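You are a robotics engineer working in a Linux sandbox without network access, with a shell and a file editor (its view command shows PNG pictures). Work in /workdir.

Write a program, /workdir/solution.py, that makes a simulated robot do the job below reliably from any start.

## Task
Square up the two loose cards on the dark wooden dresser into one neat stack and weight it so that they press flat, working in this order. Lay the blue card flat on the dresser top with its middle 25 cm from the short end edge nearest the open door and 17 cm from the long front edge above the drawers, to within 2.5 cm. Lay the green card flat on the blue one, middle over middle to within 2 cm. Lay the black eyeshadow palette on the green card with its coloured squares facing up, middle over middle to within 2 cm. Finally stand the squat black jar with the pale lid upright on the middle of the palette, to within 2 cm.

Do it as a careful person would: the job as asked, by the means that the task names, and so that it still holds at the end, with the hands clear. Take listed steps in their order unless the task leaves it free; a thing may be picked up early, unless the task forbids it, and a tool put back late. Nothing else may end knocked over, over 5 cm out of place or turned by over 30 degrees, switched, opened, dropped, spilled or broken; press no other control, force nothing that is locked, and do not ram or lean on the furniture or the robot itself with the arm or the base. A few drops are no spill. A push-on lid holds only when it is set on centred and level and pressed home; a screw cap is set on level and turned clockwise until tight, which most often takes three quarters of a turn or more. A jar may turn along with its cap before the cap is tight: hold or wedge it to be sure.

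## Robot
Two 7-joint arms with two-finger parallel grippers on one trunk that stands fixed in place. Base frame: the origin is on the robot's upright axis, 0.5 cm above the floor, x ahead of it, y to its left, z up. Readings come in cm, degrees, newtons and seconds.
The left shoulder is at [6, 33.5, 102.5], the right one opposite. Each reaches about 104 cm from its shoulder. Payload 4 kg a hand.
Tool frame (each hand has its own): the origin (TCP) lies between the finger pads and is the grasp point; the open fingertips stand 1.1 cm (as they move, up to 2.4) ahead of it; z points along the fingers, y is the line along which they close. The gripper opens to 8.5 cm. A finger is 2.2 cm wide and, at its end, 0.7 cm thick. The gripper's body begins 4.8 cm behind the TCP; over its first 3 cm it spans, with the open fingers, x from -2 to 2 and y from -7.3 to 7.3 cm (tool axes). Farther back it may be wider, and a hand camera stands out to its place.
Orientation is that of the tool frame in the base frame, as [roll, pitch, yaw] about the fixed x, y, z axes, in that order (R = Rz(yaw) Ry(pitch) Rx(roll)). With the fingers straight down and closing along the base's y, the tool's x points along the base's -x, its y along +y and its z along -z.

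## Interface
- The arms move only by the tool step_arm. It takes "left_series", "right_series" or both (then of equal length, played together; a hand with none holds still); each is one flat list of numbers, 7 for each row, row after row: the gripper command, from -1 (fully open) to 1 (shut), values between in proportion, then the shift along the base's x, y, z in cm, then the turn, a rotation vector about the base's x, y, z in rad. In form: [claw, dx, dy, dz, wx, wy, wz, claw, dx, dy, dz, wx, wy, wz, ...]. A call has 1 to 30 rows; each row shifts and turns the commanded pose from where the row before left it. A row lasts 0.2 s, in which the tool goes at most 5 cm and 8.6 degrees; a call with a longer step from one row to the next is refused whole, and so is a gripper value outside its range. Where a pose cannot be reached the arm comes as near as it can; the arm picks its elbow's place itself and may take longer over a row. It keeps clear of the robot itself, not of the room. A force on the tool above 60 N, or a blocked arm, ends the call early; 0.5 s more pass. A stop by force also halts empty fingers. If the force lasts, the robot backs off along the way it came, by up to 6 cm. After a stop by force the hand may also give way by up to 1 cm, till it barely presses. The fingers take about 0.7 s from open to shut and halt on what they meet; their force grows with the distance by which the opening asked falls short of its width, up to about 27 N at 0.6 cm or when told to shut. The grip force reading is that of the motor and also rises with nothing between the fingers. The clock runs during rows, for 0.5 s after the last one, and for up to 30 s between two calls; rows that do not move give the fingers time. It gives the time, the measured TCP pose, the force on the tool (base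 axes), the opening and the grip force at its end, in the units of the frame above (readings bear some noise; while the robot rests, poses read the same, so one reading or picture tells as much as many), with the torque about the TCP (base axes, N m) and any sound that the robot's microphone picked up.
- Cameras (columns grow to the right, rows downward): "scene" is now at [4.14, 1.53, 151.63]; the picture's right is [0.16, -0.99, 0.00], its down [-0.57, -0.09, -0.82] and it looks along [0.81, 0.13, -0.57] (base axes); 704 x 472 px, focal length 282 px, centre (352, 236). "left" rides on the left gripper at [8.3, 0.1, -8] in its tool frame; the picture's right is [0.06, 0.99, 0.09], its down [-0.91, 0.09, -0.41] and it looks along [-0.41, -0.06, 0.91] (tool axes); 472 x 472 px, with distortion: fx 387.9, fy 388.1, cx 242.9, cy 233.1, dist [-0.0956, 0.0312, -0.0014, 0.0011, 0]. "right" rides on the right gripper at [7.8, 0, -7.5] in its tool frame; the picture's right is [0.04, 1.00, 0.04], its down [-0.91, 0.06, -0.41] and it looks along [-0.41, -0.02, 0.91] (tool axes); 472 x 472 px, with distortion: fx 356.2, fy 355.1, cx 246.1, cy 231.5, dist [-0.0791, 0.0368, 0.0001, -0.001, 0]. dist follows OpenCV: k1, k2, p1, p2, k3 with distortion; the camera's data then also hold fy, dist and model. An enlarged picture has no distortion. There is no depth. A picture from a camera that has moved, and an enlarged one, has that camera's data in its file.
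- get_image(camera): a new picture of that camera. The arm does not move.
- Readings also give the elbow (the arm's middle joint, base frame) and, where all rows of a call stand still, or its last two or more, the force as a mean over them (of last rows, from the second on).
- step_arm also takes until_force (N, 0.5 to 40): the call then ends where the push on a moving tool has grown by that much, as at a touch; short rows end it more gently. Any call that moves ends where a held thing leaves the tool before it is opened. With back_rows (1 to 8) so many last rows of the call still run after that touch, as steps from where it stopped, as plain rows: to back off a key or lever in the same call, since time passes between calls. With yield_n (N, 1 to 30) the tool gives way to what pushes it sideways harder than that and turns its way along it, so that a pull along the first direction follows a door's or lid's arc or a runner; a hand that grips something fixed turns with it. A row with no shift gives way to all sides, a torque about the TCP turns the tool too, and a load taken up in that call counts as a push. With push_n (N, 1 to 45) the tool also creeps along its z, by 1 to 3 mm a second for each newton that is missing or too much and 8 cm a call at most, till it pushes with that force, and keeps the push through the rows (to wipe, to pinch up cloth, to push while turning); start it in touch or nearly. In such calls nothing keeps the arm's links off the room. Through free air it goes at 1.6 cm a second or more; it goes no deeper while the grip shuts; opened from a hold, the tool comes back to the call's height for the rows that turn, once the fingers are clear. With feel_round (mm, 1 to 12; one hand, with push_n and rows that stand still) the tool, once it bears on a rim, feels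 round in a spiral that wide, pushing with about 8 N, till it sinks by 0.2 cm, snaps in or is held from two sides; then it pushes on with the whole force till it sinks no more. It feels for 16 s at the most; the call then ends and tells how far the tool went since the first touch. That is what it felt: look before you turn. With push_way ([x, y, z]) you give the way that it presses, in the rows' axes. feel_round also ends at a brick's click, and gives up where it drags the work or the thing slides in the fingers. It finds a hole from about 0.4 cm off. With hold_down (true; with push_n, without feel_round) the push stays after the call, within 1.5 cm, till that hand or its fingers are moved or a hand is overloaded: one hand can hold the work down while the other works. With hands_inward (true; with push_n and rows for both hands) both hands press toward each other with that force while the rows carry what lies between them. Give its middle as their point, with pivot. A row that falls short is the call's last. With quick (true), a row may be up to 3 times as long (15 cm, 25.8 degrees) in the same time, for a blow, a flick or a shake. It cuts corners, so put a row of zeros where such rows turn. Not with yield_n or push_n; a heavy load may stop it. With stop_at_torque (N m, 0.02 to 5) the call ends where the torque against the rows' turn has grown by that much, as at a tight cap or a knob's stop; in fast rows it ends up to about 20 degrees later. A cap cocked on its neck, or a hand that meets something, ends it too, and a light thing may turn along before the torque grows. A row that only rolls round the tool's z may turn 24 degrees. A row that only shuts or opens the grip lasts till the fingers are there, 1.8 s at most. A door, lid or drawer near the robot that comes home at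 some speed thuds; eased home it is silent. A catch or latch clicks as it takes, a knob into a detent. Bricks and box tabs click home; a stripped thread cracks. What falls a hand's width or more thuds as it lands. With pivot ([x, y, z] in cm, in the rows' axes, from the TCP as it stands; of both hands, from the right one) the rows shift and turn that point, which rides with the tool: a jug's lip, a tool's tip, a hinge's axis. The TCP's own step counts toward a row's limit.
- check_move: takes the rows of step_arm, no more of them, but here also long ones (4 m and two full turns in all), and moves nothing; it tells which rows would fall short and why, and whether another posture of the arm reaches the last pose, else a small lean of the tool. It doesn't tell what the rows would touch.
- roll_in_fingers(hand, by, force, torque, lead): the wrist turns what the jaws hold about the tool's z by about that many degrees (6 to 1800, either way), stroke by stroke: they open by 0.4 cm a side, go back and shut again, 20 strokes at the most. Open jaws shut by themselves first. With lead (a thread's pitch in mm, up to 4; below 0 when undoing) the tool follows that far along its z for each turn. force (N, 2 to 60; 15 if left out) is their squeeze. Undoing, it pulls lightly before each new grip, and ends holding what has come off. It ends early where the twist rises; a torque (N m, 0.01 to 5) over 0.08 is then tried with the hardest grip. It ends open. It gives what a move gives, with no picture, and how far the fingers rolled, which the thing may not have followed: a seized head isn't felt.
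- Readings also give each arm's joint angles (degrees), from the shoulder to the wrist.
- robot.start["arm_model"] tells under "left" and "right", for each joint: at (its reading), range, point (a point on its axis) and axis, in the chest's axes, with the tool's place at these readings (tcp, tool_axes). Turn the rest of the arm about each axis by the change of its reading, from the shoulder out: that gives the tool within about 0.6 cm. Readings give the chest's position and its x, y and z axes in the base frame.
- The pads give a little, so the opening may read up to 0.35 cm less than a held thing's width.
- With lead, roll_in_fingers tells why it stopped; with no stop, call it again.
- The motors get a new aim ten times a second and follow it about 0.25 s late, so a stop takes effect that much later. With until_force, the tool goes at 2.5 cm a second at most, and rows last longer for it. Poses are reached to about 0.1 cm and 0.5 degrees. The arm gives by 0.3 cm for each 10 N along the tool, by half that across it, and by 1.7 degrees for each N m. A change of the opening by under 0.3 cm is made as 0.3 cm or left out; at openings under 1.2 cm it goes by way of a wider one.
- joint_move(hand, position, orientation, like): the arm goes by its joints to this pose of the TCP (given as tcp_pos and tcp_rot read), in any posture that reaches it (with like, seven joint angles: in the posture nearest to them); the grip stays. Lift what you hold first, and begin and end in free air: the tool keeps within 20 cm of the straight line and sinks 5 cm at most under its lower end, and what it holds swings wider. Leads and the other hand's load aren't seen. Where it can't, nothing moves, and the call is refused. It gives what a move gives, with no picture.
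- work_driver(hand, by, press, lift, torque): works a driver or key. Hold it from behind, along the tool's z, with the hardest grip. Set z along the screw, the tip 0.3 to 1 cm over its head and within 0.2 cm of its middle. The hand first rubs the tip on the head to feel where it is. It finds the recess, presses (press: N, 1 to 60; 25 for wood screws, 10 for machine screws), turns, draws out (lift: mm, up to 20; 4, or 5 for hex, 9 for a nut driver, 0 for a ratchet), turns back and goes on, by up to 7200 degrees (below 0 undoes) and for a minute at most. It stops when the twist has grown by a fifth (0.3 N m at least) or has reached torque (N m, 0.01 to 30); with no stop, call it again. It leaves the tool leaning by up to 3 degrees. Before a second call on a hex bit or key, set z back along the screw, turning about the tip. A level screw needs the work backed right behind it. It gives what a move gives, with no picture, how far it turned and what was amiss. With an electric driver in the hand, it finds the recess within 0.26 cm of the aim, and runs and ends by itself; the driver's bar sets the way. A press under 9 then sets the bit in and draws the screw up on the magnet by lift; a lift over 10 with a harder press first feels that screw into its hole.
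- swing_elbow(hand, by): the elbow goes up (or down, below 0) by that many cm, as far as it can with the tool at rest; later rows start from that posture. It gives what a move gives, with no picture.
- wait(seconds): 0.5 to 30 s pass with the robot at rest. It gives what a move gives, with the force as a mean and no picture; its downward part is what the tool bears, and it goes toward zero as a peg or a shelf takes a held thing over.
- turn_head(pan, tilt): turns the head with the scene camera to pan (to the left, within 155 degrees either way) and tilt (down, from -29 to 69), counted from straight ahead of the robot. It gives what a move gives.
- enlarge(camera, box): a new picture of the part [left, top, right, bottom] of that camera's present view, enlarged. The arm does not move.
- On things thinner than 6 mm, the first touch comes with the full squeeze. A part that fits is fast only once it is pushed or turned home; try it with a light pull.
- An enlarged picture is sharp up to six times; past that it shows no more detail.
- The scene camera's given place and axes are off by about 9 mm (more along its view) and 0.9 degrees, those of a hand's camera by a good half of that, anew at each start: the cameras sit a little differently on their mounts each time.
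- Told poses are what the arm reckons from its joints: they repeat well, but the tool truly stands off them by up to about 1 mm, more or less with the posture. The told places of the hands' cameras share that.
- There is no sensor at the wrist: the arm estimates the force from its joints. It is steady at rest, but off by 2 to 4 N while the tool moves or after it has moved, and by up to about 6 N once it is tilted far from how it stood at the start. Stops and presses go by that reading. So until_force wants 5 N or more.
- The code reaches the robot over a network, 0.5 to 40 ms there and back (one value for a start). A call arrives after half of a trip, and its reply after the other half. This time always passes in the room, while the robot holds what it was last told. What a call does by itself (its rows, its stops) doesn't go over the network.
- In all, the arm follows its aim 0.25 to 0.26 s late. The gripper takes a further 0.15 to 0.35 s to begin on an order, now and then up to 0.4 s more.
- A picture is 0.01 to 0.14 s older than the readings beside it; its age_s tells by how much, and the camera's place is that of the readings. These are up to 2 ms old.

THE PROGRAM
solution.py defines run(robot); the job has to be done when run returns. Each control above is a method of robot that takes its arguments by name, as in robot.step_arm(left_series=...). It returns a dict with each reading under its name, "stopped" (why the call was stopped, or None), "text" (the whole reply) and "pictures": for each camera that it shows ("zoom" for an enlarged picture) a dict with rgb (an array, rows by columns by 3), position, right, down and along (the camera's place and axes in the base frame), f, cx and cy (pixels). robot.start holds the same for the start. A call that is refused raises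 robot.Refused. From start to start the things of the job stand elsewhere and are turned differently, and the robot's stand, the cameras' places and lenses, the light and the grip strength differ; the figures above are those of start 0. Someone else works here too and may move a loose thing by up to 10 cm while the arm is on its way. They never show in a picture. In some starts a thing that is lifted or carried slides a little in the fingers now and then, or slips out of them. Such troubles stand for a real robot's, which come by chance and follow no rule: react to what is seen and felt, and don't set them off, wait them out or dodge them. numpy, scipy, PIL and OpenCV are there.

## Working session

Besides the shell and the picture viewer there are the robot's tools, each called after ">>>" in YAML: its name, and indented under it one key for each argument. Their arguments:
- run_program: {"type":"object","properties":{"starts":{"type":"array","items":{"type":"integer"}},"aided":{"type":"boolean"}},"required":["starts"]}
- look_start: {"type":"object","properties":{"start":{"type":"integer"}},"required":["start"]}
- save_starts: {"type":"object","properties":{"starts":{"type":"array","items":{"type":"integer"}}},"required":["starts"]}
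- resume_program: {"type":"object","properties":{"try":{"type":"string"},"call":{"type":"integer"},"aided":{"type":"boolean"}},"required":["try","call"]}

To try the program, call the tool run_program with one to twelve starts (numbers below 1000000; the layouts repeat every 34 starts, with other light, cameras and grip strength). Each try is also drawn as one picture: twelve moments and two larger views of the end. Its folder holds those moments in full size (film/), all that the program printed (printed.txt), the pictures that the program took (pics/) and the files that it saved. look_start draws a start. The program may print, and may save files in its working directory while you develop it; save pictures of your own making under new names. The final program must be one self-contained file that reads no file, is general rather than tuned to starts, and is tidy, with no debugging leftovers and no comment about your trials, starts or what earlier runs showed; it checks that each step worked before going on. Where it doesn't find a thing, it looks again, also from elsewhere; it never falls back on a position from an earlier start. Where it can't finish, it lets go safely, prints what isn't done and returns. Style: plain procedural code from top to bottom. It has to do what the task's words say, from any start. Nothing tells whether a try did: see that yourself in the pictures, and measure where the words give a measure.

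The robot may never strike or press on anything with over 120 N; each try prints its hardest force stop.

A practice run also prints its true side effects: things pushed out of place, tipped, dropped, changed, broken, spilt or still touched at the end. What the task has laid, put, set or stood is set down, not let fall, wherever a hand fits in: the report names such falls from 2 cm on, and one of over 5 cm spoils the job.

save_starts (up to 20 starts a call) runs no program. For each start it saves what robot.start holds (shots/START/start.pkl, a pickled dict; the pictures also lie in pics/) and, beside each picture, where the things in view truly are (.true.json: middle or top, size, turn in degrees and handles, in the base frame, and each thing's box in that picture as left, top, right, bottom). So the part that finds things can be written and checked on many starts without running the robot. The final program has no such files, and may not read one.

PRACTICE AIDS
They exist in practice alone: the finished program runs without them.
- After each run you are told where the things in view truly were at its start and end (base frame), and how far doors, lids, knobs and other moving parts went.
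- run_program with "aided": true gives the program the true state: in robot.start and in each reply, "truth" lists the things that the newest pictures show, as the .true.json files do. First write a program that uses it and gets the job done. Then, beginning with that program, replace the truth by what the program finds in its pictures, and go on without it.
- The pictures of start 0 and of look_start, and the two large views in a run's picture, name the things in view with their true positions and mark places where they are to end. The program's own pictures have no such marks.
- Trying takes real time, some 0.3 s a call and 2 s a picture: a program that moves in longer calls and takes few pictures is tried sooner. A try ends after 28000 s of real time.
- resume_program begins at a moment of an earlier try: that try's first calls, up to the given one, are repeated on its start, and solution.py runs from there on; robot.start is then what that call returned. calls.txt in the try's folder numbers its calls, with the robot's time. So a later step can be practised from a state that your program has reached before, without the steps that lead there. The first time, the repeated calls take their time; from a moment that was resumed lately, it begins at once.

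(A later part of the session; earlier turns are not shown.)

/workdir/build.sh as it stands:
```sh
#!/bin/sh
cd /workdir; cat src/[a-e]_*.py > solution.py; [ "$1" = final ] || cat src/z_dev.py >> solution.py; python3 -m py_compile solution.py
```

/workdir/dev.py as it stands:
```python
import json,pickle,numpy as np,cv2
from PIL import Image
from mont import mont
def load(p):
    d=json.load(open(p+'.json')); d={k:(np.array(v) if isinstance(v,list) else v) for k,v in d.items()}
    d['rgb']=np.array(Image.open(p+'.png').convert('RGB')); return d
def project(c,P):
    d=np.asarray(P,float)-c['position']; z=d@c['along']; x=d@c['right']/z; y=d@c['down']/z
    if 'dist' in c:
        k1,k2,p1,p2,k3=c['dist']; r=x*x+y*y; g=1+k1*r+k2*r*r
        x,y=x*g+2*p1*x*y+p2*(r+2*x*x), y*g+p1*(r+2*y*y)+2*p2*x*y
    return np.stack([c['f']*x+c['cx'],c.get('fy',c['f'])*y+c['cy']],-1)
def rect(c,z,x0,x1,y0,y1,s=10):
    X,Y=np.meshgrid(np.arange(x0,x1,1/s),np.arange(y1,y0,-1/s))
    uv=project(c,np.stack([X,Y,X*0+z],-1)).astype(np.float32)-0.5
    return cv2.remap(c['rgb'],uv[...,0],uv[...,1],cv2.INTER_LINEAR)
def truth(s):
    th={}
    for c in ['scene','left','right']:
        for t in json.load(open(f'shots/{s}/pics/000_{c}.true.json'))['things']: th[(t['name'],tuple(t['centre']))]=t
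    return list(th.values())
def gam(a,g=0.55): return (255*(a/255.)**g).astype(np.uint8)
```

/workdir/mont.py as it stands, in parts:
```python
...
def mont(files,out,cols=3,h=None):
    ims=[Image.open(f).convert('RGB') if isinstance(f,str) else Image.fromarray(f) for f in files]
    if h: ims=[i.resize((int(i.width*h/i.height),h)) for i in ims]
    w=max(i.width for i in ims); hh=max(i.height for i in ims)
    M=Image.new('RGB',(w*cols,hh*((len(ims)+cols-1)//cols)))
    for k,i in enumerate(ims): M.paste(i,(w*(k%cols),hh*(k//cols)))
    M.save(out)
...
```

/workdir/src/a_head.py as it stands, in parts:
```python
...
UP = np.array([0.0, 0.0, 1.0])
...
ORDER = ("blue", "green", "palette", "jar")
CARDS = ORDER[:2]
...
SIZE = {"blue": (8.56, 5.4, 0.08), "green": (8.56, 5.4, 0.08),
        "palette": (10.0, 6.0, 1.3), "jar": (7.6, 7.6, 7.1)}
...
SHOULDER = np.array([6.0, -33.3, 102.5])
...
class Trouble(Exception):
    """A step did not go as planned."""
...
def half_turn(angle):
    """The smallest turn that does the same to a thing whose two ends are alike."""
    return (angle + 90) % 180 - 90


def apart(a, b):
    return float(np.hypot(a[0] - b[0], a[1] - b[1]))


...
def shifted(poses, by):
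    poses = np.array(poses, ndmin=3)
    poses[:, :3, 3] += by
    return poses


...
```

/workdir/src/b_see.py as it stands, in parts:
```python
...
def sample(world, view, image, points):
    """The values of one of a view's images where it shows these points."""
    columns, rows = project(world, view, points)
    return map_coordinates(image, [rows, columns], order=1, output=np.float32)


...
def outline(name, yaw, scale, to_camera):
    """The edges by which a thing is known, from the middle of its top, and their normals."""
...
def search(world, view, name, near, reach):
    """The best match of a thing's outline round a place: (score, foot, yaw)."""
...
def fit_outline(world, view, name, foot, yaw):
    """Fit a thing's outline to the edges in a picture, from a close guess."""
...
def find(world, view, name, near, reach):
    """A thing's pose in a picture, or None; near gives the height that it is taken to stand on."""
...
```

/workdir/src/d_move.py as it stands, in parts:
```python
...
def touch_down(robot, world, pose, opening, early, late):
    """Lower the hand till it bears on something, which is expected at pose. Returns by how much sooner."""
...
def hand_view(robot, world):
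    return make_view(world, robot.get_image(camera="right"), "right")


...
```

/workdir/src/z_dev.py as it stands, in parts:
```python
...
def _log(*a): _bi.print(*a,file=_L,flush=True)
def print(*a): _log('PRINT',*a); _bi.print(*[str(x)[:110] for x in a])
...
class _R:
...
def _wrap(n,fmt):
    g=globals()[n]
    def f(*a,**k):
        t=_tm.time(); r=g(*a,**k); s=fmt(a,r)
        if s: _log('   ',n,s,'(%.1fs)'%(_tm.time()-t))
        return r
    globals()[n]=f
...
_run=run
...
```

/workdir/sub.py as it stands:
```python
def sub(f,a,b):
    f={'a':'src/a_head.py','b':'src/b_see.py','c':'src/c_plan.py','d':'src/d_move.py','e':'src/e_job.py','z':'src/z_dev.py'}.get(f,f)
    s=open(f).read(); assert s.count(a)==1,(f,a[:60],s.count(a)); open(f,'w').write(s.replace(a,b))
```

>>> run_program:
  starts: [0,2,3,5,6,7,8,10]
  aided: true

```text
start 0: the program crashed; ended at 48 s after 24 calls; force stops 0; side effects: none; picture: runs/012_start0/film.png
truly, at the start (base frame, cm): expired card middle [63.4, 7.2, 77.5], turned -91.0 degrees; expired card middle [63.9, 14.5, 77.5], turned -94.0 degrees; eyeshadow palette middle [91.3, 5.6, 78.1], turned -99.0 degrees; body butter jar middle [71.1, -2.3, 80.9], turned -90.0 degrees; lipstick middle [65.6, 22.7, 82.1], turned -104.0 degrees; lipstick pouch middle [65.2, 22.0, 80.4], turned -104.0 degrees; shower cap middle [68.4, 32.6, 82.1], turned -103.0 degrees; hair tint bowl middle [68.6, 32.8, 80.3], turned -103.0 degrees; body lotion tube middle [76.5, 23.3, 86.7], turned -130.0 degrees; lid middle [71.1, -2.3, 83.9], turned -90.0 degrees
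truly, at the end (base frame, cm): expired card middle [63.4, 7.2, 77.5], turned -91.0 degrees; expired card middle [63.9, 14.5, 77.5], turned -94.0 degrees; eyeshadow palette middle [91.3, 5.6, 78.1], turned -99.0 degrees; body butter jar middle [71.1, -2.3, 80.9], turned -90.0 degrees; lid middle [71.1, -2.3, 83.9], turned -90.0 degrees; body lotion tube middle [76.5, 23.3, 86.7], turned -130.0 degrees; lipstick middle [65.6, 22.7, 82.1], turned -104.0 degrees; lipstick pouch middle [65.2, 22.0, 80.4], turned -104.0 degrees; dresser top left drawer middle [91.4, 4.0, 61.6], slid to 0.0 (shut 0.0, open 30.6); cloth basket middle [107.8, 21.2, 81.1], turned -94.0 degrees; paper bag middle [119.6, 1.9, 95.1], turned -94.0 degrees; shower cap middle [68.4, 32.6, 82.1], turned -103.0 degrees; hair tint bowl middle [68.6, 32.8, 80.3], turned -103.0 degrees
truly, parts that move: dresser top left drawer slides from 0 (shut) to 306 (open) mm: 0 at the start, 0 to 0 on the way, 0 at the end
goal [83.7  9.1 77.5]
Traceback (most recent call last):
  File "solution.py", line 1167, in run
    try: _run(_R(robot))
         ~~~~^^^^^^^^^^^
  File "solution.py", line 1107, in run
    place_blue(robot, world)
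    ~~~~~~~~~~^^^^^^^^^^^^^^
  File "solution.py", line 1021, in place_blue
    world["stack_yaw"] = make_plan(robot, world, plan_stack, swings, ("palette", "jar", "green"))
                         ~~~~~~~~~^^^^^^^^^^^^^^^^^^^^^^^^^^^^^^^^^^^^^^^^^^^^^^^^^^^^^^^^^^^^^^^
  File "solution.py", line 1013, in make_plan
    if room >= ENOUGH and set_aside(robot, world, names[0], room_left):
                          ~~~~~~~~~^^^^^^^^^^^^^^^^^^^^^^^^^^^^^^^^^^^
  File "solution.py", line 995, in set_aside
    room, _, plan = choose(world, plan_aside, [[name, spot, room_left] for spot in spots])
                    ~~~~~~^^^^^^^^^^^^^^^^^^^^^^^^^^^^^^^^^^^^^^^^^^^^^^^^^^^^^^^^^^^^^^^^
  File "solution.py", line 1150, in f
    t=_tm.time(); r=g(*a,**k); s=fmt(a,r)
                                 ~~~^^^^^
  File "solution.py", line 1159, in <lambda>
    _wrap('choose',lambda a,r:(a[1].__name__ not in('plan_view','plan_detour') or r[0]<1 or r[1]!=a[2][0] if a[1].__name__=='plan_detour' else a[1].__name__!='plan_view' or r[0]<1) and '%s %.2f %s'%(a[1].__name__,r[0],[np.round(x,1).tolist() if not isinstance(x,str) else x for x in r[1]]))
                                                                                                                                                                                                                           ~~~~~~~~^^^^^
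TypeError: unsupported operand type(s) for *: 'function' and 'float'

start 2: the program crashed; ended at 46 s after 24 calls; force stops 0; side effects: none; picture: runs/012_start2/film.png
truly, at the start (base frame, cm): expired card middle [68.5, 0.1, 78.2], turned -135.0 degrees; expired card middle [71.7, 6.2, 78.2], turned -132.0 degrees; eyeshadow palette middle [86.6, -15.9, 78.8], turned -132.0 degrees; body butter jar middle [67.1, -12.3, 81.6], turned -124.0 degrees; lid middle [67.1, -12.3, 84.6], turned -124.0 degrees; lipstick middle [80.3, 9.6, 82.8], turned -168.0 degrees; lipstick pouch middle [79.5, 9.7, 81.1], turned -168.0 degrees
truly, at the end (base frame, cm): expired card middle [68.5, 0.1, 78.2], turned -135.0 degrees; expired card middle [71.7, 6.2, 78.2], turned -132.0 degrees; eyeshadow palette middle [86.6, -15.9, 78.8], turned -132.0 degrees; body butter jar middle [67.1, -12.3, 81.6], turned -124.0 degrees; lid middle [67.1, -12.3, 84.6], turned -124.0 degrees; body lotion tube middle [85.2, 3.1, 87.4], turned -146.0 degrees; cloth basket middle [109.8, -17.5, 81.8], turned -133.0 degrees; paper bag middle [106.5, -39.8, 95.8], turned -133.0 degrees; lipstick middle [80.3, 9.6, 82.8], turned -168.0 degrees; lipstick pouch middle [79.5, 9.7, 81.1], turned -168.0 degrees; dresser top left drawer middle [86.2, -20.2, 62.3], slid to 0.0 (shut 0.0, open 30.6); shower cap middle [85.4, 18.0, 82.8], turned -133.0 degrees; hair tint bowl middle [85.7, 18.1, 81.0], turned -133.0 degrees
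truly, parts that move: dresser top left drawer slides from 0 (shut) to 306 (open) mm: 0 at the start, 0 to 0 on the way, 0 at the end
goal [ 83.4 -11.6  78.2]
Traceback (most recent call last):
  File "solution.py", line 1167, in run
    try: _run(_R(robot))
         ~~~~^^^^^^^^^^^
  File "solution.py", line 1107, in run
    place_blue(robot, world)
    ~~~~~~~~~~^^^^^^^^^^^^^^
  File "solution.py", line 1021, in place_blue
    world["stack_yaw"] = make_plan(robot, world, plan_stack, swings, ("palette", "jar", "green"))
                         ~~~~~~~~~^^^^^^^^^^^^^^^^^^^^^^^^^^^^^^^^^^^^^^^^^^^^^^^^^^^^^^^^^^^^^^^
  File "solution.py", line 1013, in make_plan
    if room >= ENOUGH and set_aside(robot, world, names[0], room_left):
                          ~~~~~~~~~^^^^^^^^^^^^^^^^^^^^^^^^^^^^^^^^^^^
  File "solution.py", line 995, in set_aside
    room, _, plan = choose(world, plan_aside, [[name, spot, room_left] for spot in spots])
                    ~~~~~~^^^^^^^^^^^^^^^^^^^^^^^^^^^^^^^^^^^^^^^^^^^^^^^^^^^^^^^^^^^^^^^^
  File "solution.py", line 1150, in f
    t=_tm.time(); r=g(*a,**k); s=fmt(a,r)
                                 ~~~^^^^^
  File "solution.py", line 1159, in <lambda>
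    _wrap('choose',lambda a,r:(a[1].__name__ not in('plan_view','plan_detour') or r[0]<1 or r[1]!=a[2][0] if a[1].__name__=='plan_detour' else a[1].__name__!='plan_view' or r[0]<1) and '%s %.2f %s'%(a[1].__name__,r[0],[np.round(x,1).tolist() if not isinstance(x,str) else x for x in r[1]]))
                                                                                                                                                                                                                           ~~~~~~~~^^^^^
TypeError: unsupported operand type(s) for *: 'function' and 'float'

start 3: the program ran to its end; ended at 225 s after 151 calls; force stops 0; side effects: none; picture: runs/012_start3/film.png
truly, at the start (base frame, cm): expired card middle [67.4, 6.9, 77.2], turned -132.0 degrees; expired card middle [71.7, 11.1, 77.2], turned -126.0 degrees; eyeshadow palette middle [85.0, -16.0, 77.8], turned -127.0 degrees; body butter jar middle [67.4, -5.4, 80.5], turned -142.0 degrees; lid middle [67.4, -5.4, 83.6], turned -142.0 degrees; lipstick middle [78.4, 17.3, 81.8], turned -151.0 degrees; lipstick pouch middle [77.6, 17.1, 80.0], turned -151.0 degrees
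truly, at the end (base frame, cm): expired card middle [84.4, -5.2, 77.2], turned -60.0 degrees; expired card middle [84.3, -5.1, 77.3], turned -61.0 degrees; eyeshadow palette middle [84.3, -5.1, 78.0], turned -151.0 degrees; body butter jar middle [67.4, -5.4, 80.5], turned -142.0 degrees; lid middle [67.4, -5.4, 83.6], turned -142.0 degrees
truly, parts that move: dresser top left drawer slides from 0 (shut) to 306 (open) mm: 0 at the start, 0 to 0 on the way, 0 at the end; dresser middle left drawer slides from 0 (shut) to 306 (open) mm: 0 at the start, 0 to 0 on the way, 0 at the end
Trying the jar again: the jar is not where it was.
Trying the jar again: the jar is not where it was.
Trying the jar again: the jar is not where it was.
Trying the jar again: the jar is not where it was.
Trying the jar again: the jar is not where it was.
Trying the jar again: the jar is not where it was.
Trying the jar again: the jar is not where it was.
Trying the jar again: the jar is not where it was.
Not done: jar not in place.
goal [83.6 -5.5 77.1]

start 5: the program crashed; ended at 47 s after 24 calls; force stops 0; side effects: none; picture: runs/012_start5/film.png
truly, at the start (base frame, cm): expired card middle [68.4, 2.4, 79.0], turned -139.0 degrees; expired card middle [74.5, 8.0, 79.0], turned -129.0 degrees; eyeshadow palette middle [86.1, -14.0, 79.6], turned -128.0 degrees; body butter jar middle [67.9, -7.9, 82.3], turned -136.0 degrees; lid middle [67.9, -7.9, 85.4], turned -136.0 degrees; lipstick middle [81.3, 12.9, 83.6], turned -153.0 degrees; lipstick pouch middle [80.5, 12.7, 81.8], turned -153.0 degrees; shower cap middle [86.9, 20.5, 83.6], turned -122.0 degrees; hair tint bowl middle [87.2, 20.6, 81.7], turned -122.0 degrees; body lotion tube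 middle [90.2, 7.6, 88.2], turned -117.0 degrees
truly, at the end (base frame, cm): expired card middle [68.4, 2.4, 79.0], turned -139.0 degrees; expired card middle [74.5, 8.0, 79.0], turned -129.0 degrees; eyeshadow palette middle [86.1, -14.0, 79.6], turned -128.0 degrees; body butter jar middle [67.9, -7.9, 82.3], turned -136.0 degrees; lid middle [67.9, -7.9, 85.4], turned -136.0 degrees; body lotion tube middle [90.2, 7.6, 88.2], turned -117.0 degrees; lipstick middle [81.3, 12.9, 83.6], turned -153.0 degrees; lipstick pouch middle [80.5, 12.7, 81.8], turned -153.0 degrees; cloth basket middle [111.4, -15.6, 82.5], turned -134.0 degrees; dresser top left drawer middle [87.8, -18.1, 63.0], slid to 0.0 (shut 0.0, open 30.6); paper bag middle [107.9, -38.0, 96.6], turned -134.0 degrees; shower cap middle [86.9, 20.5, 83.6], turned -122.0 degrees; hair tint bowl middle [87.2, 20.6, 81.7], turned -122.0 degrees
truly, parts that move: dresser top left drawer slides from 0 (shut) to 306 (open) mm: 0 at the start, 0 to 0 on the way, 0 at the end
goal [84.9 -9.6 79. ]
Traceback (most recent call last):
  File "solution.py", line 1167, in run
    try: _run(_R(robot))
         ~~~~^^^^^^^^^^^
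  File "solution.py", line 1107, in run
    place_blue(robot, world)
    ~~~~~~~~~~^^^^^^^^^^^^^^
  File "solution.py", line 1021, in place_blue
    world["stack_yaw"] = make_plan(robot, world, plan_stack, swings, ("palette", "jar", "green"))
                         ~~~~~~~~~^^^^^^^^^^^^^^^^^^^^^^^^^^^^^^^^^^^^^^^^^^^^^^^^^^^^^^^^^^^^^^^
  File "solution.py", line 1013, in make_plan
    if room >= ENOUGH and set_aside(robot, world, names[0], room_left):
                          ~~~~~~~~~^^^^^^^^^^^^^^^^^^^^^^^^^^^^^^^^^^^
  File "solution.py", line 995, in set_aside
    room, _, plan = choose(world, plan_aside, [[name, spot, room_left] for spot in spots])
                    ~~~~~~^^^^^^^^^^^^^^^^^^^^^^^^^^^^^^^^^^^^^^^^^^^^^^^^^^^^^^^^^^^^^^^^
  File "solution.py", line 1150, in f
    t=_tm.time(); r=g(*a,**k); s=fmt(a,r)
                                 ~~~^^^^^
  File "solution.py", line 1159, in <lambda>
    _wrap('choose',lambda a,r:(a[1].__name__ not in('plan_view','plan_detour') or r[0]<1 or r[1]!=a[2][0] if a[1].__name__=='plan_detour' else a[1].__name__!='plan_view' or r[0]<1) and '%s %.2f %s'%(a[1].__name__,r[0],[np.round(x,1).tolist() if not isinstance(x,str) else x for x in r[1]]))
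                                                                                                                                                                                                                           ~~~~~~~~^^^^^
TypeError: unsupported operand type(s) for *: 'function' and 'float'

start 6: the program crashed; ended at 47 s after 24 calls; force stops 0; side effects: none; picture: runs/012_start6/film.png
truly, at the start (base frame, cm): expired card middle [69.5, -0.1, 78.2], turned -141.0 degrees; expired card middle [74.6, 6.8, 78.2], turned -133.0 degrees; eyeshadow palette middle [87.9, -17.4, 78.8], turned -130.0 degrees; body butter jar middle [66.7, -11.1, 81.6], turned -129.0 degrees; lid middle [66.7, -11.1, 84.6], turned -129.0 degrees; lipstick middle [84.0, 5.7, 82.8], turned -119.0 degrees; lipstick pouch middle [83.4, 5.1, 81.1], turned -119.0 degrees; shower cap middle [88.0, 17.5, 82.8], turned -136.0 degrees; hair tint bowl middle [88.3, 17.6, 81.0], turned -136.0 degrees; body lotion tube middle [93.0, 6.7, 87.4], turned -105.0 degrees
truly, at the end (base frame, cm): expired card middle [69.5, -0.1, 78.2], turned -141.0 degrees; expired card middle [74.6, 6.8, 78.2], turned -133.0 degrees; eyeshadow palette middle [87.9, -17.4, 78.8], turned -130.0 degrees; body butter jar middle [66.7, -11.1, 81.6], turned -129.0 degrees; lid middle [66.7, -11.1, 84.6], turned -129.0 degrees; lipstick middle [84.0, 5.7, 82.8], turned -119.0 degrees; lipstick pouch middle [83.4, 5.1, 81.1], turned -119.0 degrees; body lotion tube middle [93.0, 6.7, 87.4], turned -105.0 degrees; cloth basket middle [110.4, -19.3, 81.8], turned 44.0 degrees; dresser top left drawer middle [87.2, -20.7, 62.3], slid to 0.0 (shut 0.0, open 30.6); paper bag middle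 [106.6, -41.2, 95.8], turned -136.0 degrees; shower cap middle [88.0, 17.5, 82.8], turned -136.0 degrees; hair tint bowl middle [88.3, 17.6, 81.0], turned -136.0 degrees
truly, parts that move: dresser top left drawer slides from 0 (shut) to 306 (open) mm: 0 at the start, 0 to 0 on the way, 0 at the end
goal [ 84.7 -11.9  78.2]
Traceback (most recent call last):
  File "solution.py", line 1167, in run
    try: _run(_R(robot))
         ~~~~^^^^^^^^^^^
  File "solution.py", line 1107, in run
    place_blue(robot, world)
    ~~~~~~~~~~^^^^^^^^^^^^^^
  File "solution.py", line 1021, in place_blue
    world["stack_yaw"] = make_plan(robot, world, plan_stack, swings, ("palette", "jar", "green"))
                         ~~~~~~~~~^^^^^^^^^^^^^^^^^^^^^^^^^^^^^^^^^^^^^^^^^^^^^^^^^^^^^^^^^^^^^^^
  File "solution.py", line 1013, in make_plan
    if room >= ENOUGH and set_aside(robot, world, names[0], room_left):
                          ~~~~~~~~~^^^^^^^^^^^^^^^^^^^^^^^^^^^^^^^^^^^
  File "solution.py", line 995, in set_aside
    room, _, plan = choose(world, plan_aside, [[name, spot, room_left] for spot in spots])
                    ~~~~~~^^^^^^^^^^^^^^^^^^^^^^^^^^^^^^^^^^^^^^^^^^^^^^^^^^^^^^^^^^^^^^^^
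  File "solution.py", line 1150, in f
    t=_tm.time(); r=g(*a,**k); s=fmt(a,r)
                                 ~~~^^^^^
  File "solution.py", line 1159, in <lambda>
    _wrap('choose',lambda a,r:(a[1].__name__ not in('plan_view','plan_detour') or r[0]<1 or r[1]!=a[2][0] if a[1].__name__=='plan_detour' else a[1].__name__!='plan_view' or r[0]<1) and '%s %.2f %s'%(a[1].__name__,r[0],[np.round(x,1).tolist() if not isinstance(x,str) else x for x in r[1]]))
                                                                                                                                                                                                                           ~~~~~~~~^^^^^
TypeError: unsupported operand type(s) for *: 'function' and 'float'

start 7: the program ran to its end; ended at 261 s after 133 calls; force stops 0; side effects: none; picture: runs/012_start7/film.png
truly, at the start (base frame, cm): expired card middle [70.5, 8.9, 78.0], turned -132.0 degrees; expired card middle [74.8, 13.9, 78.0], turned -125.0 degrees; eyeshadow palette middle [87.1, -13.2, 78.6], turned -124.0 degrees; body butter jar middle [70.9, -3.6, 81.4], turned -132.0 degrees; lid middle [70.9, -3.6, 84.4], turned -132.0 degrees; lipstick middle [83.4, 17.2, 82.6], turned -119.0 degrees; lipstick pouch middle [82.8, 16.6, 80.9], turned -119.0 degrees; shower cap middle [85.9, 27.0, 82.6], turned -128.0 degrees; hair tint bowl middle [86.2, 27.1, 80.8], turned -128.0 degrees
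truly, at the end (base frame, cm): expired card middle [87.0, -2.9, 78.0], turned -67.0 degrees; expired card middle [74.8, 13.9, 78.0], turned -125.0 degrees; eyeshadow palette middle [87.1, -13.2, 78.6], turned -124.0 degrees; body butter jar middle [70.9, -3.6, 81.4], turned -132.0 degrees
truly, parts that move: dresser top left drawer slides from 0 (shut) to 306 (open) mm: 0 at the start, 0 to 0 on the way, 0 at the end; dresser middle left drawer slides from 0 (shut) to 306 (open) mm: 0 at the start, 0 to 0 on the way, 0 at the end
Trying the blue again: the blue is not where it was.
Trying the blue again: the blue is not where it was.
Trying the blue again: the hand met nothing.
Trying the blue again: the blue is not where it was.
Trying the blue again: the blue is not where it was.
Trying the blue again: the blue is not where it was.
Trying the blue again: the blue is not where it was.
Trying the blue again: the blue is not where it was.
Trying the blue again: the blue is not where it was.
Trying the blue again: the hand met nothing.
Not done: green, palette, jar not in place.
goal [86.5 -2.7 78. ]

start 8: the program crashed; ended at 47 s after 24 calls; force stops 0; side effects: none; picture: runs/012_start8/film.png
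truly, at the start (base frame, cm): expired card middle [68.3, 0.3, 77.1], turned -140.0 degrees; expired card middle [75.6, 5.7, 77.1], turned -142.0 degrees; eyeshadow palette middle [88.2, -18.2, 77.7], turned -133.0 degrees; body butter jar middle [68.0, -11.2, 80.4], turned -151.0 degrees; lid middle [68.0, -11.2, 83.5], turned -151.0 degrees; lipstick middle [83.3, 7.9, 81.7], turned -111.0 degrees; lipstick pouch middle [82.8, 7.2, 79.9], turned -111.0 degrees; shower cap middle [88.1, 16.4, 81.7], turned -138.0 degrees; body lotion tube middle [90.5, 5.3, 86.3], turned -130.0 degrees; hair tint bowl middle [88.4, 16.5, 79.8], turned -138.0 degrees
truly, at the end (base frame, cm): expired card middle [68.3, 0.3, 77.1], turned -140.0 degrees; expired card middle [75.6, 5.7, 77.1], turned -142.0 degrees; eyeshadow palette middle [88.2, -18.2, 77.7], turned -133.0 degrees; body butter jar middle [68.0, -11.2, 80.4], turned -151.0 degrees; lid middle [68.0, -11.2, 83.5], turned -151.0 degrees; body lotion tube middle [90.5, 5.3, 86.3], turned -130.0 degrees; lipstick middle [83.3, 7.9, 81.7], turned -111.0 degrees; lipstick pouch middle [82.8, 7.2, 79.9], turned -111.0 degrees; cloth basket middle [109.3, -21.1, 80.6], turned 42.0 degrees; dresser top left drawer middle [86.0, -21.7, 61.2], slid to 0.0 (shut 0.0, open 30.6); paper bag middle [104.8, -42.8, 94.7], turned -138.0 degrees; shower cap middle [88.1, 16.4, 81.7], turned -138.0 degrees; hair tint bowl middle [88.4, 16.5, 79.8], turned -138.0 degrees
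truly, parts that move: dresser top left drawer slides from 0 (shut) to 306 (open) mm: 0 at the start, 0 to 0 on the way, 0 at the end
goal [ 84.  -12.9  77.1]
Traceback (most recent call last):
  File "solution.py", line 1167, in run
    try: _run(_R(robot))
         ~~~~^^^^^^^^^^^
  File "solution.py", line 1107, in run
    place_blue(robot, world)
    ~~~~~~~~~~^^^^^^^^^^^^^^
  File "solution.py", line 1021, in place_blue
    world["stack_yaw"] = make_plan(robot, world, plan_stack, swings, ("palette", "jar", "green"))
                         ~~~~~~~~~^^^^^^^^^^^^^^^^^^^^^^^^^^^^^^^^^^^^^^^^^^^^^^^^^^^^^^^^^^^^^^^
  File "solution.py", line 1013, in make_plan
    if room >= ENOUGH and set_aside(robot, world, names[0], room_left):
                          ~~~~~~~~~^^^^^^^^^^^^^^^^^^^^^^^^^^^^^^^^^^^
  File "solution.py", line 995, in set_aside
    room, _, plan = choose(world, plan_aside, [[name, spot, room_left] for spot in spots])
                    ~~~~~~^^^^^^^^^^^^^^^^^^^^^^^^^^^^^^^^^^^^^^^^^^^^^^^^^^^^^^^^^^^^^^^^
  File "solution.py", line 1150, in f
    t=_tm.time(); r=g(*a,**k); s=fmt(a,r)
                                 ~~~^^^^^
  File "solution.py", line 1159, in <lambda>
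    _wrap('choose',lambda a,r:(a[1].__name__ not in('plan_view','plan_detour') or r[0]<1 or r[1]!=a[2][0] if a[1].__name__=='plan_detour' else a[1].__name__!='plan_view' or r[0]<1) and '%s %.2f %s'%(a[1].__name__,r[0],[np.round(x,1).tolist() if not isinstance(x,str) else x for x in r[1]]))
                                                                                                                                                                                                                           ~~~~~~~~^^^^^
TypeError: unsupported operand type(s) for *: 'function' and 'float'

start 10: the program ran to its end; ended at 249 s after 135 calls; force stops 0; side effects: none; picture: runs/012_start10/film.png
truly, at the start (base frame, cm): expired card middle [62.7, -1.1, 79.0], turned -134.0 degrees; expired card middle [69.0, 5.3, 79.0], turned -131.0 degrees; eyeshadow palette middle [74.3, -26.5, 79.6], turned -131.0 degrees; body butter jar middle [61.3, -12.6, 82.3], turned -139.0 degrees; lid middle [61.3, -12.6, 85.4], turned -139.0 degrees; lipstick middle [77.5, 8.6, 83.6], turned -135.0 degrees; lipstick pouch middle [76.8, 8.2, 81.8], turned -135.0 degrees; shower cap middle [81.2, 16.4, 83.6], turned -135.0 degrees
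truly, at the end (base frame, cm): expired card middle [78.3, -13.0, 79.0], turned -64.0 degrees; expired card middle [64.2, 5.4, 79.0], turned -132.0 degrees; eyeshadow palette middle [74.3, -26.5, 79.6], turned -131.0 degrees; body butter jar middle [61.3, -12.6, 82.3], turned -139.0 degrees; lid middle [61.3, -12.6, 85.4], turned -139.0 degrees
truly, parts that move: dresser top left drawer slides from 0 (shut) to 306 (open) mm: 0 at the start, 0 to 0 on the way, 0 at the end; dresser middle left drawer slides from 0 (shut) to 306 (open) mm: 0 at the start, 0 to 0 on the way, 0 at the end
Trying the green again: the green is not where it was.
Trying the green again: the green is not where it was.
Trying the green again: the green is not where it was.
Trying the green again: the green is not where it was.
Trying the green again: the green is not where it was.
Trying the green again: the green is not where it was.
Trying the green again: the green is not where it was.
Trying the green again: the green is not where it was.
Trying the green again: the green is not where it was.
Trying the green again: the green is not where it was.
Not done: green, palette, jar not in place.
goal [ 78.3 -13.1  78.9]
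```

```bash
cd /workdir && python3 - <<'EOF'
from sub import sub
sub('z',"if not isinstance(x,str) else x for x in r[1]]","if not isinstance(x,str) else x for x in r[1] if not callable(x)]")
sub('z',"def print(*a): _log('PRINT',*a); _bi.print(*[str(x)[:110] for x in a])","def print(*a):\n    _log('PRINT',*a)\n    if 'one' in a[0][:9]: _bi.print(a[0][:4 if a[0][0]=='D' else 60])")
sub('z',"t=_tm.time(); r=g(*a,**k); s=fmt(a,r)","t=_tm.time(); r=g(*a,**k)\n        try: s=fmt(a,r)\n        except Exception as e: s='logerr %r'%e")
sub('z',"""    try: _run(_R(robot))
""","""    try: _run(_R(robot))
    except Exception as e:
        import traceback; _log(traceback.format_exc()); _bi.print('CRASH',repr(e)[:100])
""")
sub('z',"_wrap('choose',lambda a,r:(","_wrap('choose',lambda a,r:a[1].__name__!='plan_stroke' and (")
EOF
grep -h "find_dresser\|END drawer" runs/012_start0/log.txt; python3 lg.py 012 | sed 's/#[0-9]* [a-z]*: the [a-z]* is not where it was.;//g'; for s in 3 7 10; do grep -B4 -m1 "PRINT Trying" runs/012_start$s/log.txt | cut -c1-150; done;  grep -B3 -m1 "met nothing" runs/012_start7/log.txt | cut -c1-150
```

```text
    find_dresser 0.38 -3.45 [55.18 -8.34] (1.6s)
    find_dresser 0.55 -3.45 [57.7  -6.39] (3.0s)
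END drawer [ 33.01  12.4  -15.89]
0 | drawer [ 33.01  12.4  -15.89]
10 |           #135 Not done: green, palette, jar not in place.; drawer [ 32.99  12.7  -15.91]
2 | drawer [ 32.95  12.77 -15.91]
3 |         #151 Not done: jar not in place.; drawer [ 33.01  12.81 -15.91]
5 | drawer [ 33.04  12.94 -15.97]
6 | drawer [ 33.08  12.64 -15.88]
7 | slide=0.44; slide=0.49;   #52 blue: the hand met nothing.;       #124 blue: the hand met nothing.; #133 Not done: green, palette, jar not in place.; drawer [ 32.97  12.72 -15.93]
8 | drawer [ 32.84  12.61 -15.89]
#90 step_arm 166.3 2 [] [64.12, -6.94, 89.15] F [0.0, 0.6, 1.8] w 8.52 0.1 q [ -8  52 -59  88  66  48 -46]  
#91 step_arm 168.6 5 ['until_force'] [65.79, -6.08, 85.17] F [-0.5, -0.1, 2.1] w 8.52 0.0 q [ -5  56 -55  86  69  45 -48]  
#92 get_image exp[84.4, -5.2, 77.2] -60/90 exp[84.3, -5.1, 77.3] -61/90 eye[84.3, -5.1, 78.0] -151/0 bod[67.4, -5.4, 80.5] -142/0
    find right jar r3 NONE score 0.34  (0.0s)
PRINT Trying the jar again: the jar is not where it was.
#34 step_arm 79.2 12 ['until_force'] [85.53, -2.17, 80.59] F [-1.1, -0.7, 0.4] w 2.97 0.0 q [ 27  74 -14  37  56  49 -73] stopped in row 11 (right han
    touch_down -0.00 (3.0s)
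#35 get_image exp[86.2, -2.4, 78.0] -131/90 exp[74.8, 13.9, 78.0] -125/90 eye[87.1, -13.2, 78.6] -124/0 bod[70.9, -3.6, 81.4] -132/0
    find right blue r3 NONE score 0.59 [86.19 -2.41 78.03] 139.0 sup 1.00 seen 0.39 sc 1.006 (0.2s)
PRINT Trying the blue again: the blue is not where it was.
#47 step_arm 102.2 12 ['until_force'] [65.68, 4.5, 81.56] F [1.9, 0.1, 2.6] w 2.95 0.1 q [ 16  64 -46  59  52  60 -40] stopped in row 12 (right hand):
    touch_down 0.01 (3.5s)
#48 get_image exp[78.3, -13.0, 79.0] -64/90 exp[64.2, 5.1, 79.0] -132/90 eye[74.3, -26.5, 79.6] -131/0 bod[61.3, -12.6, 82.3] -139/0
    find right green r3 NONE score 0.36  (0.2s)
PRINT Trying the green again: the green is not where it was.
#50 step_arm 106.2 5 [] [85.35, -2.03, 91.73] F [-0.5, -0.3, -0.8] w 2.97 0.1 q [ 30  65  -7  36  46  54 -66]  
#51 step_arm 110.8 11 ['until_force'] [85.35, -2.15, 81.54] F [-1.2, -0.7, 0.7] w 2.97 0.1 q [ 30  72  -5  38  46  48 -70]  
#52 step_arm 113.7 12 ['until_force'] [85.46, -2.08, 80.56] F [-2.6, -1.7, 6.3] w 3.0 0.2 q [ 30  73  -5  37  46  47 -70]  
PRINT Trying the blue again: the hand met nothing.
```

```bash
cd /workdir && cat > vw.py <<'EOF'
from t_plan import *
def V(run,s):
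    out={}
    for b in pickle.load(open(f'runs/{run}_start{s}/views.pkl','rb')):
        n,w,v,t=pickle.loads(b); v['rgb']=np.float32(v['rgb']); v['free']=np.float32(v['free']); out[n]=(w,v,t)
    return out
def show(w,v,t=None):
    im=dev.gam(v['rgb'],0.7).copy(); cs,_=cv2.findContours(np.uint8(v['free']),cv2.RETR_LIST,cv2.CHAIN_APPROX_SIMPLE); cv2.drawContours(im,cs,-1,(255,0,0),1); return im
if __name__=='__main__':
    ims=[]
    for a in sys.argv[1:]:
        r,s,ns=a.split(':'); d=V(r,s); ims+=[show(*d[int(n)]) for n in ns.split(',')]
    dev.mont(ims,'v/a.png',min(4,len(ims)),h=330)
EOF
for s in 3 7 10; do echo 012:$s:$(grep -B2 -m1 "PRINT Trying" runs/012_start$s/log.txt | grep -o "^#[0-9]*" | tr -d '#'); done | xargs python3 vw.py
```

```text
(no output)
```

View /workdir/v/a.png

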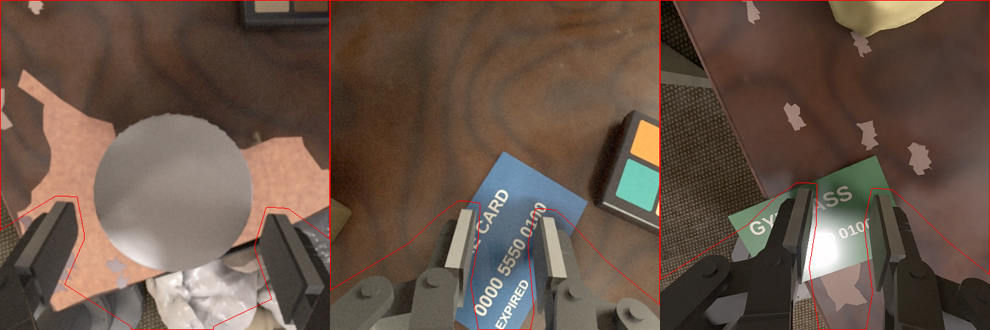

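```bash
cd /workdir && python3 - <<'EOF'
from sub import sub
sub('b','''    return 40 * np.log(10 + (blue if name == "jar" else rgb.max(axis=-1)))''','''    if name == "jar":
        return 70 * np.log(10 + blue) - 42 * np.log(10 + red)
    return 40 * np.log(10 + rgb.max(axis=-1))''')
sub('b','''def find(world, view, name, near, reach):
    """A thing's pose in a picture, or None; near gives the height that it is taken to stand on."""
    score, foot, yaw = search(world, view, name, near, reach)
    if score < 0.42:
        return None
    found = fit_outline(world, view, name, foot, yaw)
    if found["support"] < 0.6 or found["seen"] < 0.4 or abs(found["scale"] - 1) > 0.15:''','''def find(world, view, name, near, reach, share=0.4):
    """A thing's pose in a picture that shows at least that share of its outline, or None.

    near also gives the height that the thing is taken to stand on.
    """
    score, foot, yaw = search(world, view, name, near, reach)
    if score < share:
        return None
    found = fit_outline(world, view, name, foot, yaw)
    if found["support"] < 0.6 or found["seen"] < share or abs(found["scale"] - 1) > 0.15:''')
sub('d','''    """Make sure, from close by, that a thing still lies where the hand is going."""
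    thing = world["things"][name]
    found = find(world, hand_view(robot, world), name, thing["foot"], 3)
    turned = found and name != "jar" and abs(half_turn(found["yaw"] - thing["yaw"])) > 5
    if not found or turned or apart(found["foot"], thing["foot"]) > within:
        raise Trouble(f"the {name} is not where it was")
''','''    """Make sure, from close by, that a thing still lies where the hand is going.

    The fingers hide much of it, so a doubt that a look from above has since cleared is not raised again.
    """
    thing = world["things"][name]
    found = find(world, hand_view(robot, world), name, thing["foot"], 2, share=0.2)
    turned = found and name != "jar" and abs(half_turn(found["yaw"] - thing["yaw"])) > 5
    if not found or turned or apart(found["foot"], thing["foot"]) > within:
        if apart(world.pop("doubted", SHOULDER), thing["foot"]) > 0.4:
            world["doubted"] = thing["foot"]
            raise Trouble(f"the {name} is not where it was")
''')
sub('d','def touch_down(robot, world, pose, opening, early, late):','def touch_down(robot, world, pose, opening, early):')
sub('d','shifted(pose, -late * UP)','shifted(pose, -1.7 * UP)')
sub('e','SLIDE_OPENING, 0.5, 0.8)','SLIDE_OPENING, 0.5)')
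sub('e','0.0, 0.25, 0.7)','0.0, 0.25)')
EOF
cat > t_find.py <<'EOF'
"""re-run find on recorded views where truth is known"""
from vw import *
from multiprocessing import Pool
def TT(t):
    T=[x for x in t or [] if x['name'] in('expired card','eyeshadow palette','body butter jar')]
    return dict(zip(ORDER,T)) if len(T)==4 else {}
def one(a):
    f,names=a; run,s=f.split('/')[1].split('_start'); out=[]
    for n,(w,v,t) in V(run,s).items():
        if not w['mounts']['right'].any(): continue
        for name,x in TT(t).items():
            if name not in names: continue
            foot=np.array(x['centre'])-UP*{'jar':3.4,'palette':.6}.get(name,0)
            if abs(foot[2]-w['top'])<.3: foot[2]=w['top']
            pts=foot+UP*SIZE[name][2]+outline(name,x['yaw']+90*(name in CARDS),1,v['position']-foot)[0]
            if sample(w,v,v['free'],pts).mean()<.6: continue
            sc,ft,yaw=search(w,v,name,foot,3); r=fit_outline(w,v,name,ft,yaw)
            out.append((name,v['camera'],run,s,n,round(np.linalg.norm(v['position']-foot)),round(sc,2),round(r['support'],2),round(apart(r['foot'],foot),2)))
    return out
if __name__=='__main__':
    names=sys.argv[1].split(','); fs=[f for r in sys.argv[2:] for f in glob.glob(f'runs/{r}_start*/views.pkl')]
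    R=sum(Pool(8).map(one,[(f,names) for f in fs]),[])
    for name in names:
        r=[x for x in R if x[0]==name and x[1]=='right']; A=np.array([x[6:] for x in r]); print(name,len(r),np.percentile(A,[5,50,95],axis=0).T.round(2).tolist())
        for x in sorted(r,key=lambda x:x[6])[:6]: print('  ',*x[2:])
EOF
nproc; python3 t_find.py jar 010 012; ./build.sh
```

```text
2
jar 20 [[0.7, 0.88, 0.98], [0.86, 0.95, 1.0], [0.04, 0.08, 0.14]]
   012 5 20 28 0.34 0.42 0.88
   012 3 92 19 0.72 0.9 0.1
   012 3 108 19 0.72 0.88 0.09
   012 3 116 19 0.72 0.88 0.08
   012 3 132 18 0.72 0.88 0.09
   012 3 140 19 0.73 0.9 0.08
```

>>> run_program:
  starts: [0,2,5,7,10,11]
  aided: true

```text
start 0: the program ran to its end; ended at 294 s after 159 calls; force stops 0; side effects: none; picture: runs/013_start0/film.png
truly, at the start (base frame, cm): expired card middle [63.4, 7.2, 77.5], turned -91.0 degrees; expired card middle [63.9, 14.5, 77.5], turned -94.0 degrees; eyeshadow palette middle [91.3, 5.6, 78.1], turned -99.0 degrees; body butter jar middle [71.1, -2.3, 80.9], turned -90.0 degrees; lipstick middle [65.6, 22.7, 82.1], turned -104.0 degrees; lipstick pouch middle [65.2, 22.0, 80.4], turned -104.0 degrees; shower cap middle [68.4, 32.6, 82.1], turned -103.0 degrees; hair tint bowl middle [68.6, 32.8, 80.3], turned -103.0 degrees; body lotion tube middle [76.5, 23.3, 86.7], turned -130.0 degrees; lid middle [71.1, -2.3, 83.9], turned -90.0 degrees
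truly, at the end (base frame, cm): expired card middle [84.4, 9.3, 77.5], turned -72.0 degrees; expired card middle [84.4, 9.2, 77.6], turned -72.0 degrees; eyeshadow palette middle [84.8, 9.0, 78.3], turned -152.0 degrees; body butter jar middle [84.8, 9.0, 82.4], turned -86.0 degrees; lipstick middle [65.6, 22.7, 82.1], turned -104.0 degrees; lipstick pouch middle [65.2, 22.0, 80.4], turned -104.0 degrees; shower cap middle [68.4, 32.6, 82.1], turned -103.0 degrees; hair tint bowl middle [68.6, 32.8, 80.3], turned -103.0 degrees
truly, parts that move: dresser top left drawer slides from 0 (shut) to 306 (open) mm: 0 at the start, 0 to 0 on the way, 0 at the end; dresser middle left drawer slides from 0 (shut) to 306 (open) mm: 0 at the start, 0 to 0 on the way, 0 at the end
Done
goal [83.7  9.1 77.5]

start 2: the program ran to its end; ended at 367 s after 211 calls; force stops 0; side effects: none; picture: runs/013_start2/film.png
truly, at the start (base frame, cm): expired card middle [68.5, 0.1, 78.2], turned -135.0 degrees; expired card middle [71.7, 6.2, 78.2], turned -132.0 degrees; eyeshadow palette middle [86.6, -15.9, 78.8], turned -132.0 degrees; body butter jar middle [67.1, -12.3, 81.6], turned -124.0 degrees; lid middle [67.1, -12.3, 84.6], turned -124.0 degrees; lipstick middle [80.3, 9.6, 82.8], turned -168.0 degrees; lipstick pouch middle [79.5, 9.7, 81.1], turned -168.0 degrees
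truly, at the end (base frame, cm): expired card middle [83.4, -11.5, 78.2], turned -69.0 degrees; expired card middle [83.8, -11.4, 78.3], turned -69.0 degrees; eyeshadow palette middle [83.9, -11.3, 79.0], turned -160.0 degrees; body butter jar middle [83.9, -11.4, 83.1], turned -127.0 degrees
truly, parts that move: dresser top left drawer slides from 0 (shut) to 306 (open) mm: 0 at the start, 0 to 0 on the way, 0 at the end; dresser middle left drawer slides from 0 (shut) to 306 (open) mm: 0 at the start, 0 to 0 on the way, 0 at the end
Done
goal [ 83.4 -11.6  78.2]

start 5: the program ran to its end; ended at 222 s after 124 calls; force stops 0; side effects: none; picture: runs/013_start5/film.png
truly, at the start (base frame, cm): expired card middle [68.4, 2.4, 79.0], turned -139.0 degrees; expired card middle [74.5, 8.0, 79.0], turned -129.0 degrees; eyeshadow palette middle [86.1, -14.0, 79.6], turned -128.0 degrees; body butter jar middle [67.9, -7.9, 82.3], turned -136.0 degrees; lid middle [67.9, -7.9, 85.4], turned -136.0 degrees; lipstick middle [81.3, 12.9, 83.6], turned -153.0 degrees; lipstick pouch middle [80.5, 12.7, 81.8], turned -153.0 degrees; shower cap middle [86.9, 20.5, 83.6], turned -122.0 degrees; hair tint bowl middle [87.2, 20.6, 81.7], turned -122.0 degrees; body lotion tube middle [90.2, 7.6, 88.2], turned -117.0 degrees
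truly, at the end (base frame, cm): expired card middle [85.0, -9.3, 79.0], turned -65.0 degrees; expired card middle [85.6, -9.3, 79.1], turned -64.0 degrees; eyeshadow palette middle [85.7, -9.3, 79.8], turned -154.0 degrees; body butter jar middle [85.8, -9.3, 83.8], turned -142.0 degrees
truly, parts that move: dresser top left drawer slides from 0 (shut) to 306 (open) mm: 0 at the start, 0 to 0 on the way, 0 at the end; dresser middle left drawer slides from 0 (shut) to 306 (open) mm: 0 at the start, 0 to 0 on the way, 0 at the end
Done
goal [85.  -9.5 79. ]

start 7: the program ran to its end; ended at 213 s after 115 calls; force stops 0; side effects: none; picture: runs/013_start7/film.png
truly, at the start (base frame, cm): expired card middle [70.5, 8.9, 78.0], turned -132.0 degrees; expired card middle [74.8, 13.9, 78.0], turned -125.0 degrees; eyeshadow palette middle [87.1, -13.2, 78.6], turned -124.0 degrees; body butter jar middle [70.9, -3.6, 81.4], turned -132.0 degrees; lid middle [70.9, -3.6, 84.4], turned -132.0 degrees; lipstick middle [83.4, 17.2, 82.6], turned -119.0 degrees; lipstick pouch middle [82.8, 16.6, 80.9], turned -119.0 degrees; shower cap middle [85.9, 27.0, 82.6], turned -128.0 degrees; hair tint bowl middle [86.2, 27.1, 80.8], turned -128.0 degrees
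truly, at the end (base frame, cm): expired card middle [86.8, -2.8, 78.0], turned -62.0 degrees; expired card middle [87.5, -2.3, 78.1], turned -61.0 degrees; eyeshadow palette middle [87.3, -2.3, 78.8], turned -151.0 degrees; body butter jar middle [87.1, -2.3, 82.9], turned -135.0 degrees
truly, parts that move: dresser top left drawer slides from 0 (shut) to 306 (open) mm: 0 at the start, 0 to 0 on the way, 0 at the end; dresser middle left drawer slides from 0 (shut) to 306 (open) mm: 0 at the start, 0 to 0 on the way, 0 at the end
Done
goal [86.6 -2.6 78. ]

start 10: the program ran to its end; ended at 206 s after 112 calls; force stops 0; side effects: none; picture: runs/013_start10/film.png
truly, at the start (base frame, cm): expired card middle [62.7, -1.1, 79.0], turned -134.0 degrees; expired card middle [69.0, 5.3, 79.0], turned -131.0 degrees; eyeshadow palette middle [74.3, -26.5, 79.6], turned -131.0 degrees; body butter jar middle [61.3, -12.6, 82.3], turned -139.0 degrees; lid middle [61.3, -12.6, 85.4], turned -139.0 degrees; lipstick middle [77.5, 8.6, 83.6], turned -135.0 degrees; lipstick pouch middle [76.8, 8.2, 81.8], turned -135.0 degrees; shower cap middle [81.2, 16.4, 83.6], turned -135.0 degrees
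truly, at the end (base frame, cm): expired card middle [78.2, -12.9, 79.0], turned -65.0 degrees; expired card middle [78.8, -12.8, 79.1], turned -64.0 degrees; eyeshadow palette middle [78.8, -12.8, 79.8], turned -155.0 degrees; body butter jar middle [78.8, -12.8, 83.8], turned -144.0 degrees; lid middle [78.8, -12.8, 86.9], turned -144.0 degrees
truly, parts that move: dresser top left drawer slides from 0 (shut) to 306 (open) mm: 0 at the start, 0 to 0 on the way, 0 at the end; dresser middle left drawer slides from 0 (shut) to 306 (open) mm: 0 at the start, 0 to 0 on the way, 0 at the end
Done
goal [ 78.4 -13.   79. ]

start 11: the program ran to its end; ended at 469 s after 248 calls; force stops 0; side effects: none; picture: runs/013_start11/film.png
truly, at the start (base frame, cm): expired card middle [67.8, -7.3, 78.2], turned -137.0 degrees; expired card middle [75.5, -0.8, 78.2], turned -142.0 degrees; eyeshadow palette middle [77.4, -32.1, 78.8], turned -143.0 degrees; body butter jar middle [66.4, -17.5, 81.5], turned -126.0 degrees; lid middle [66.4, -17.5, 84.6], turned -126.0 degrees
truly, at the end (base frame, cm): expired card middle [83.4, -20.5, 78.2], turned -91.0 degrees; expired card middle [75.5, -0.8, 78.2], turned -142.0 degrees; eyeshadow palette middle [77.4, -32.1, 78.8], turned -143.0 degrees; body butter jar middle [66.4, -17.5, 81.5], turned -126.0 degrees; lid middle [66.4, -17.5, 84.6], turned -126.0 degrees
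truly, parts that move: dresser top left drawer slides from 0 (shut) to 306 (open) mm: 0 at the start, 0 to 0 on the way, 0 at the end; dresser middle left drawer slides from 0 (shut) to 306 (open) mm: 0 at the start, 0 to 0 on the way, 0 at the end
Not done: blue, green, palette, jar not in place.
goal [ 83.4 -20.4  78.2]
```

```bash
cd /workdir && python3 lg.py 013
```

```text
0 | #30 blue: the fingers did not close on the palette.; #45 blue: the fingers did not close on the palette.; #66 touch 0.29; #71 blue: the palette had to be set aside.; drawer [ 33.01  12.4  -15.86]
10 | #47 green: the green is not where it was.; drawer [ 32.96  12.55 -15.95]
11 | #248 Not done: blue, green, palette, jar not in place.; drawer [ 33.    12.53 -15.89]
2 | #38 blue: the palette had to be set aside.; carry=-0.27; #156 green: the jar had to be set aside.; drawer [ 32.94  12.69 -15.93]
5 | #38 blue: the palette had to be set aside.; drawer [ 33.02  12.85 -15.95]
7 | slide=0.46; slide=0.48; drawer [ 32.99  12.65 -15.94]
```

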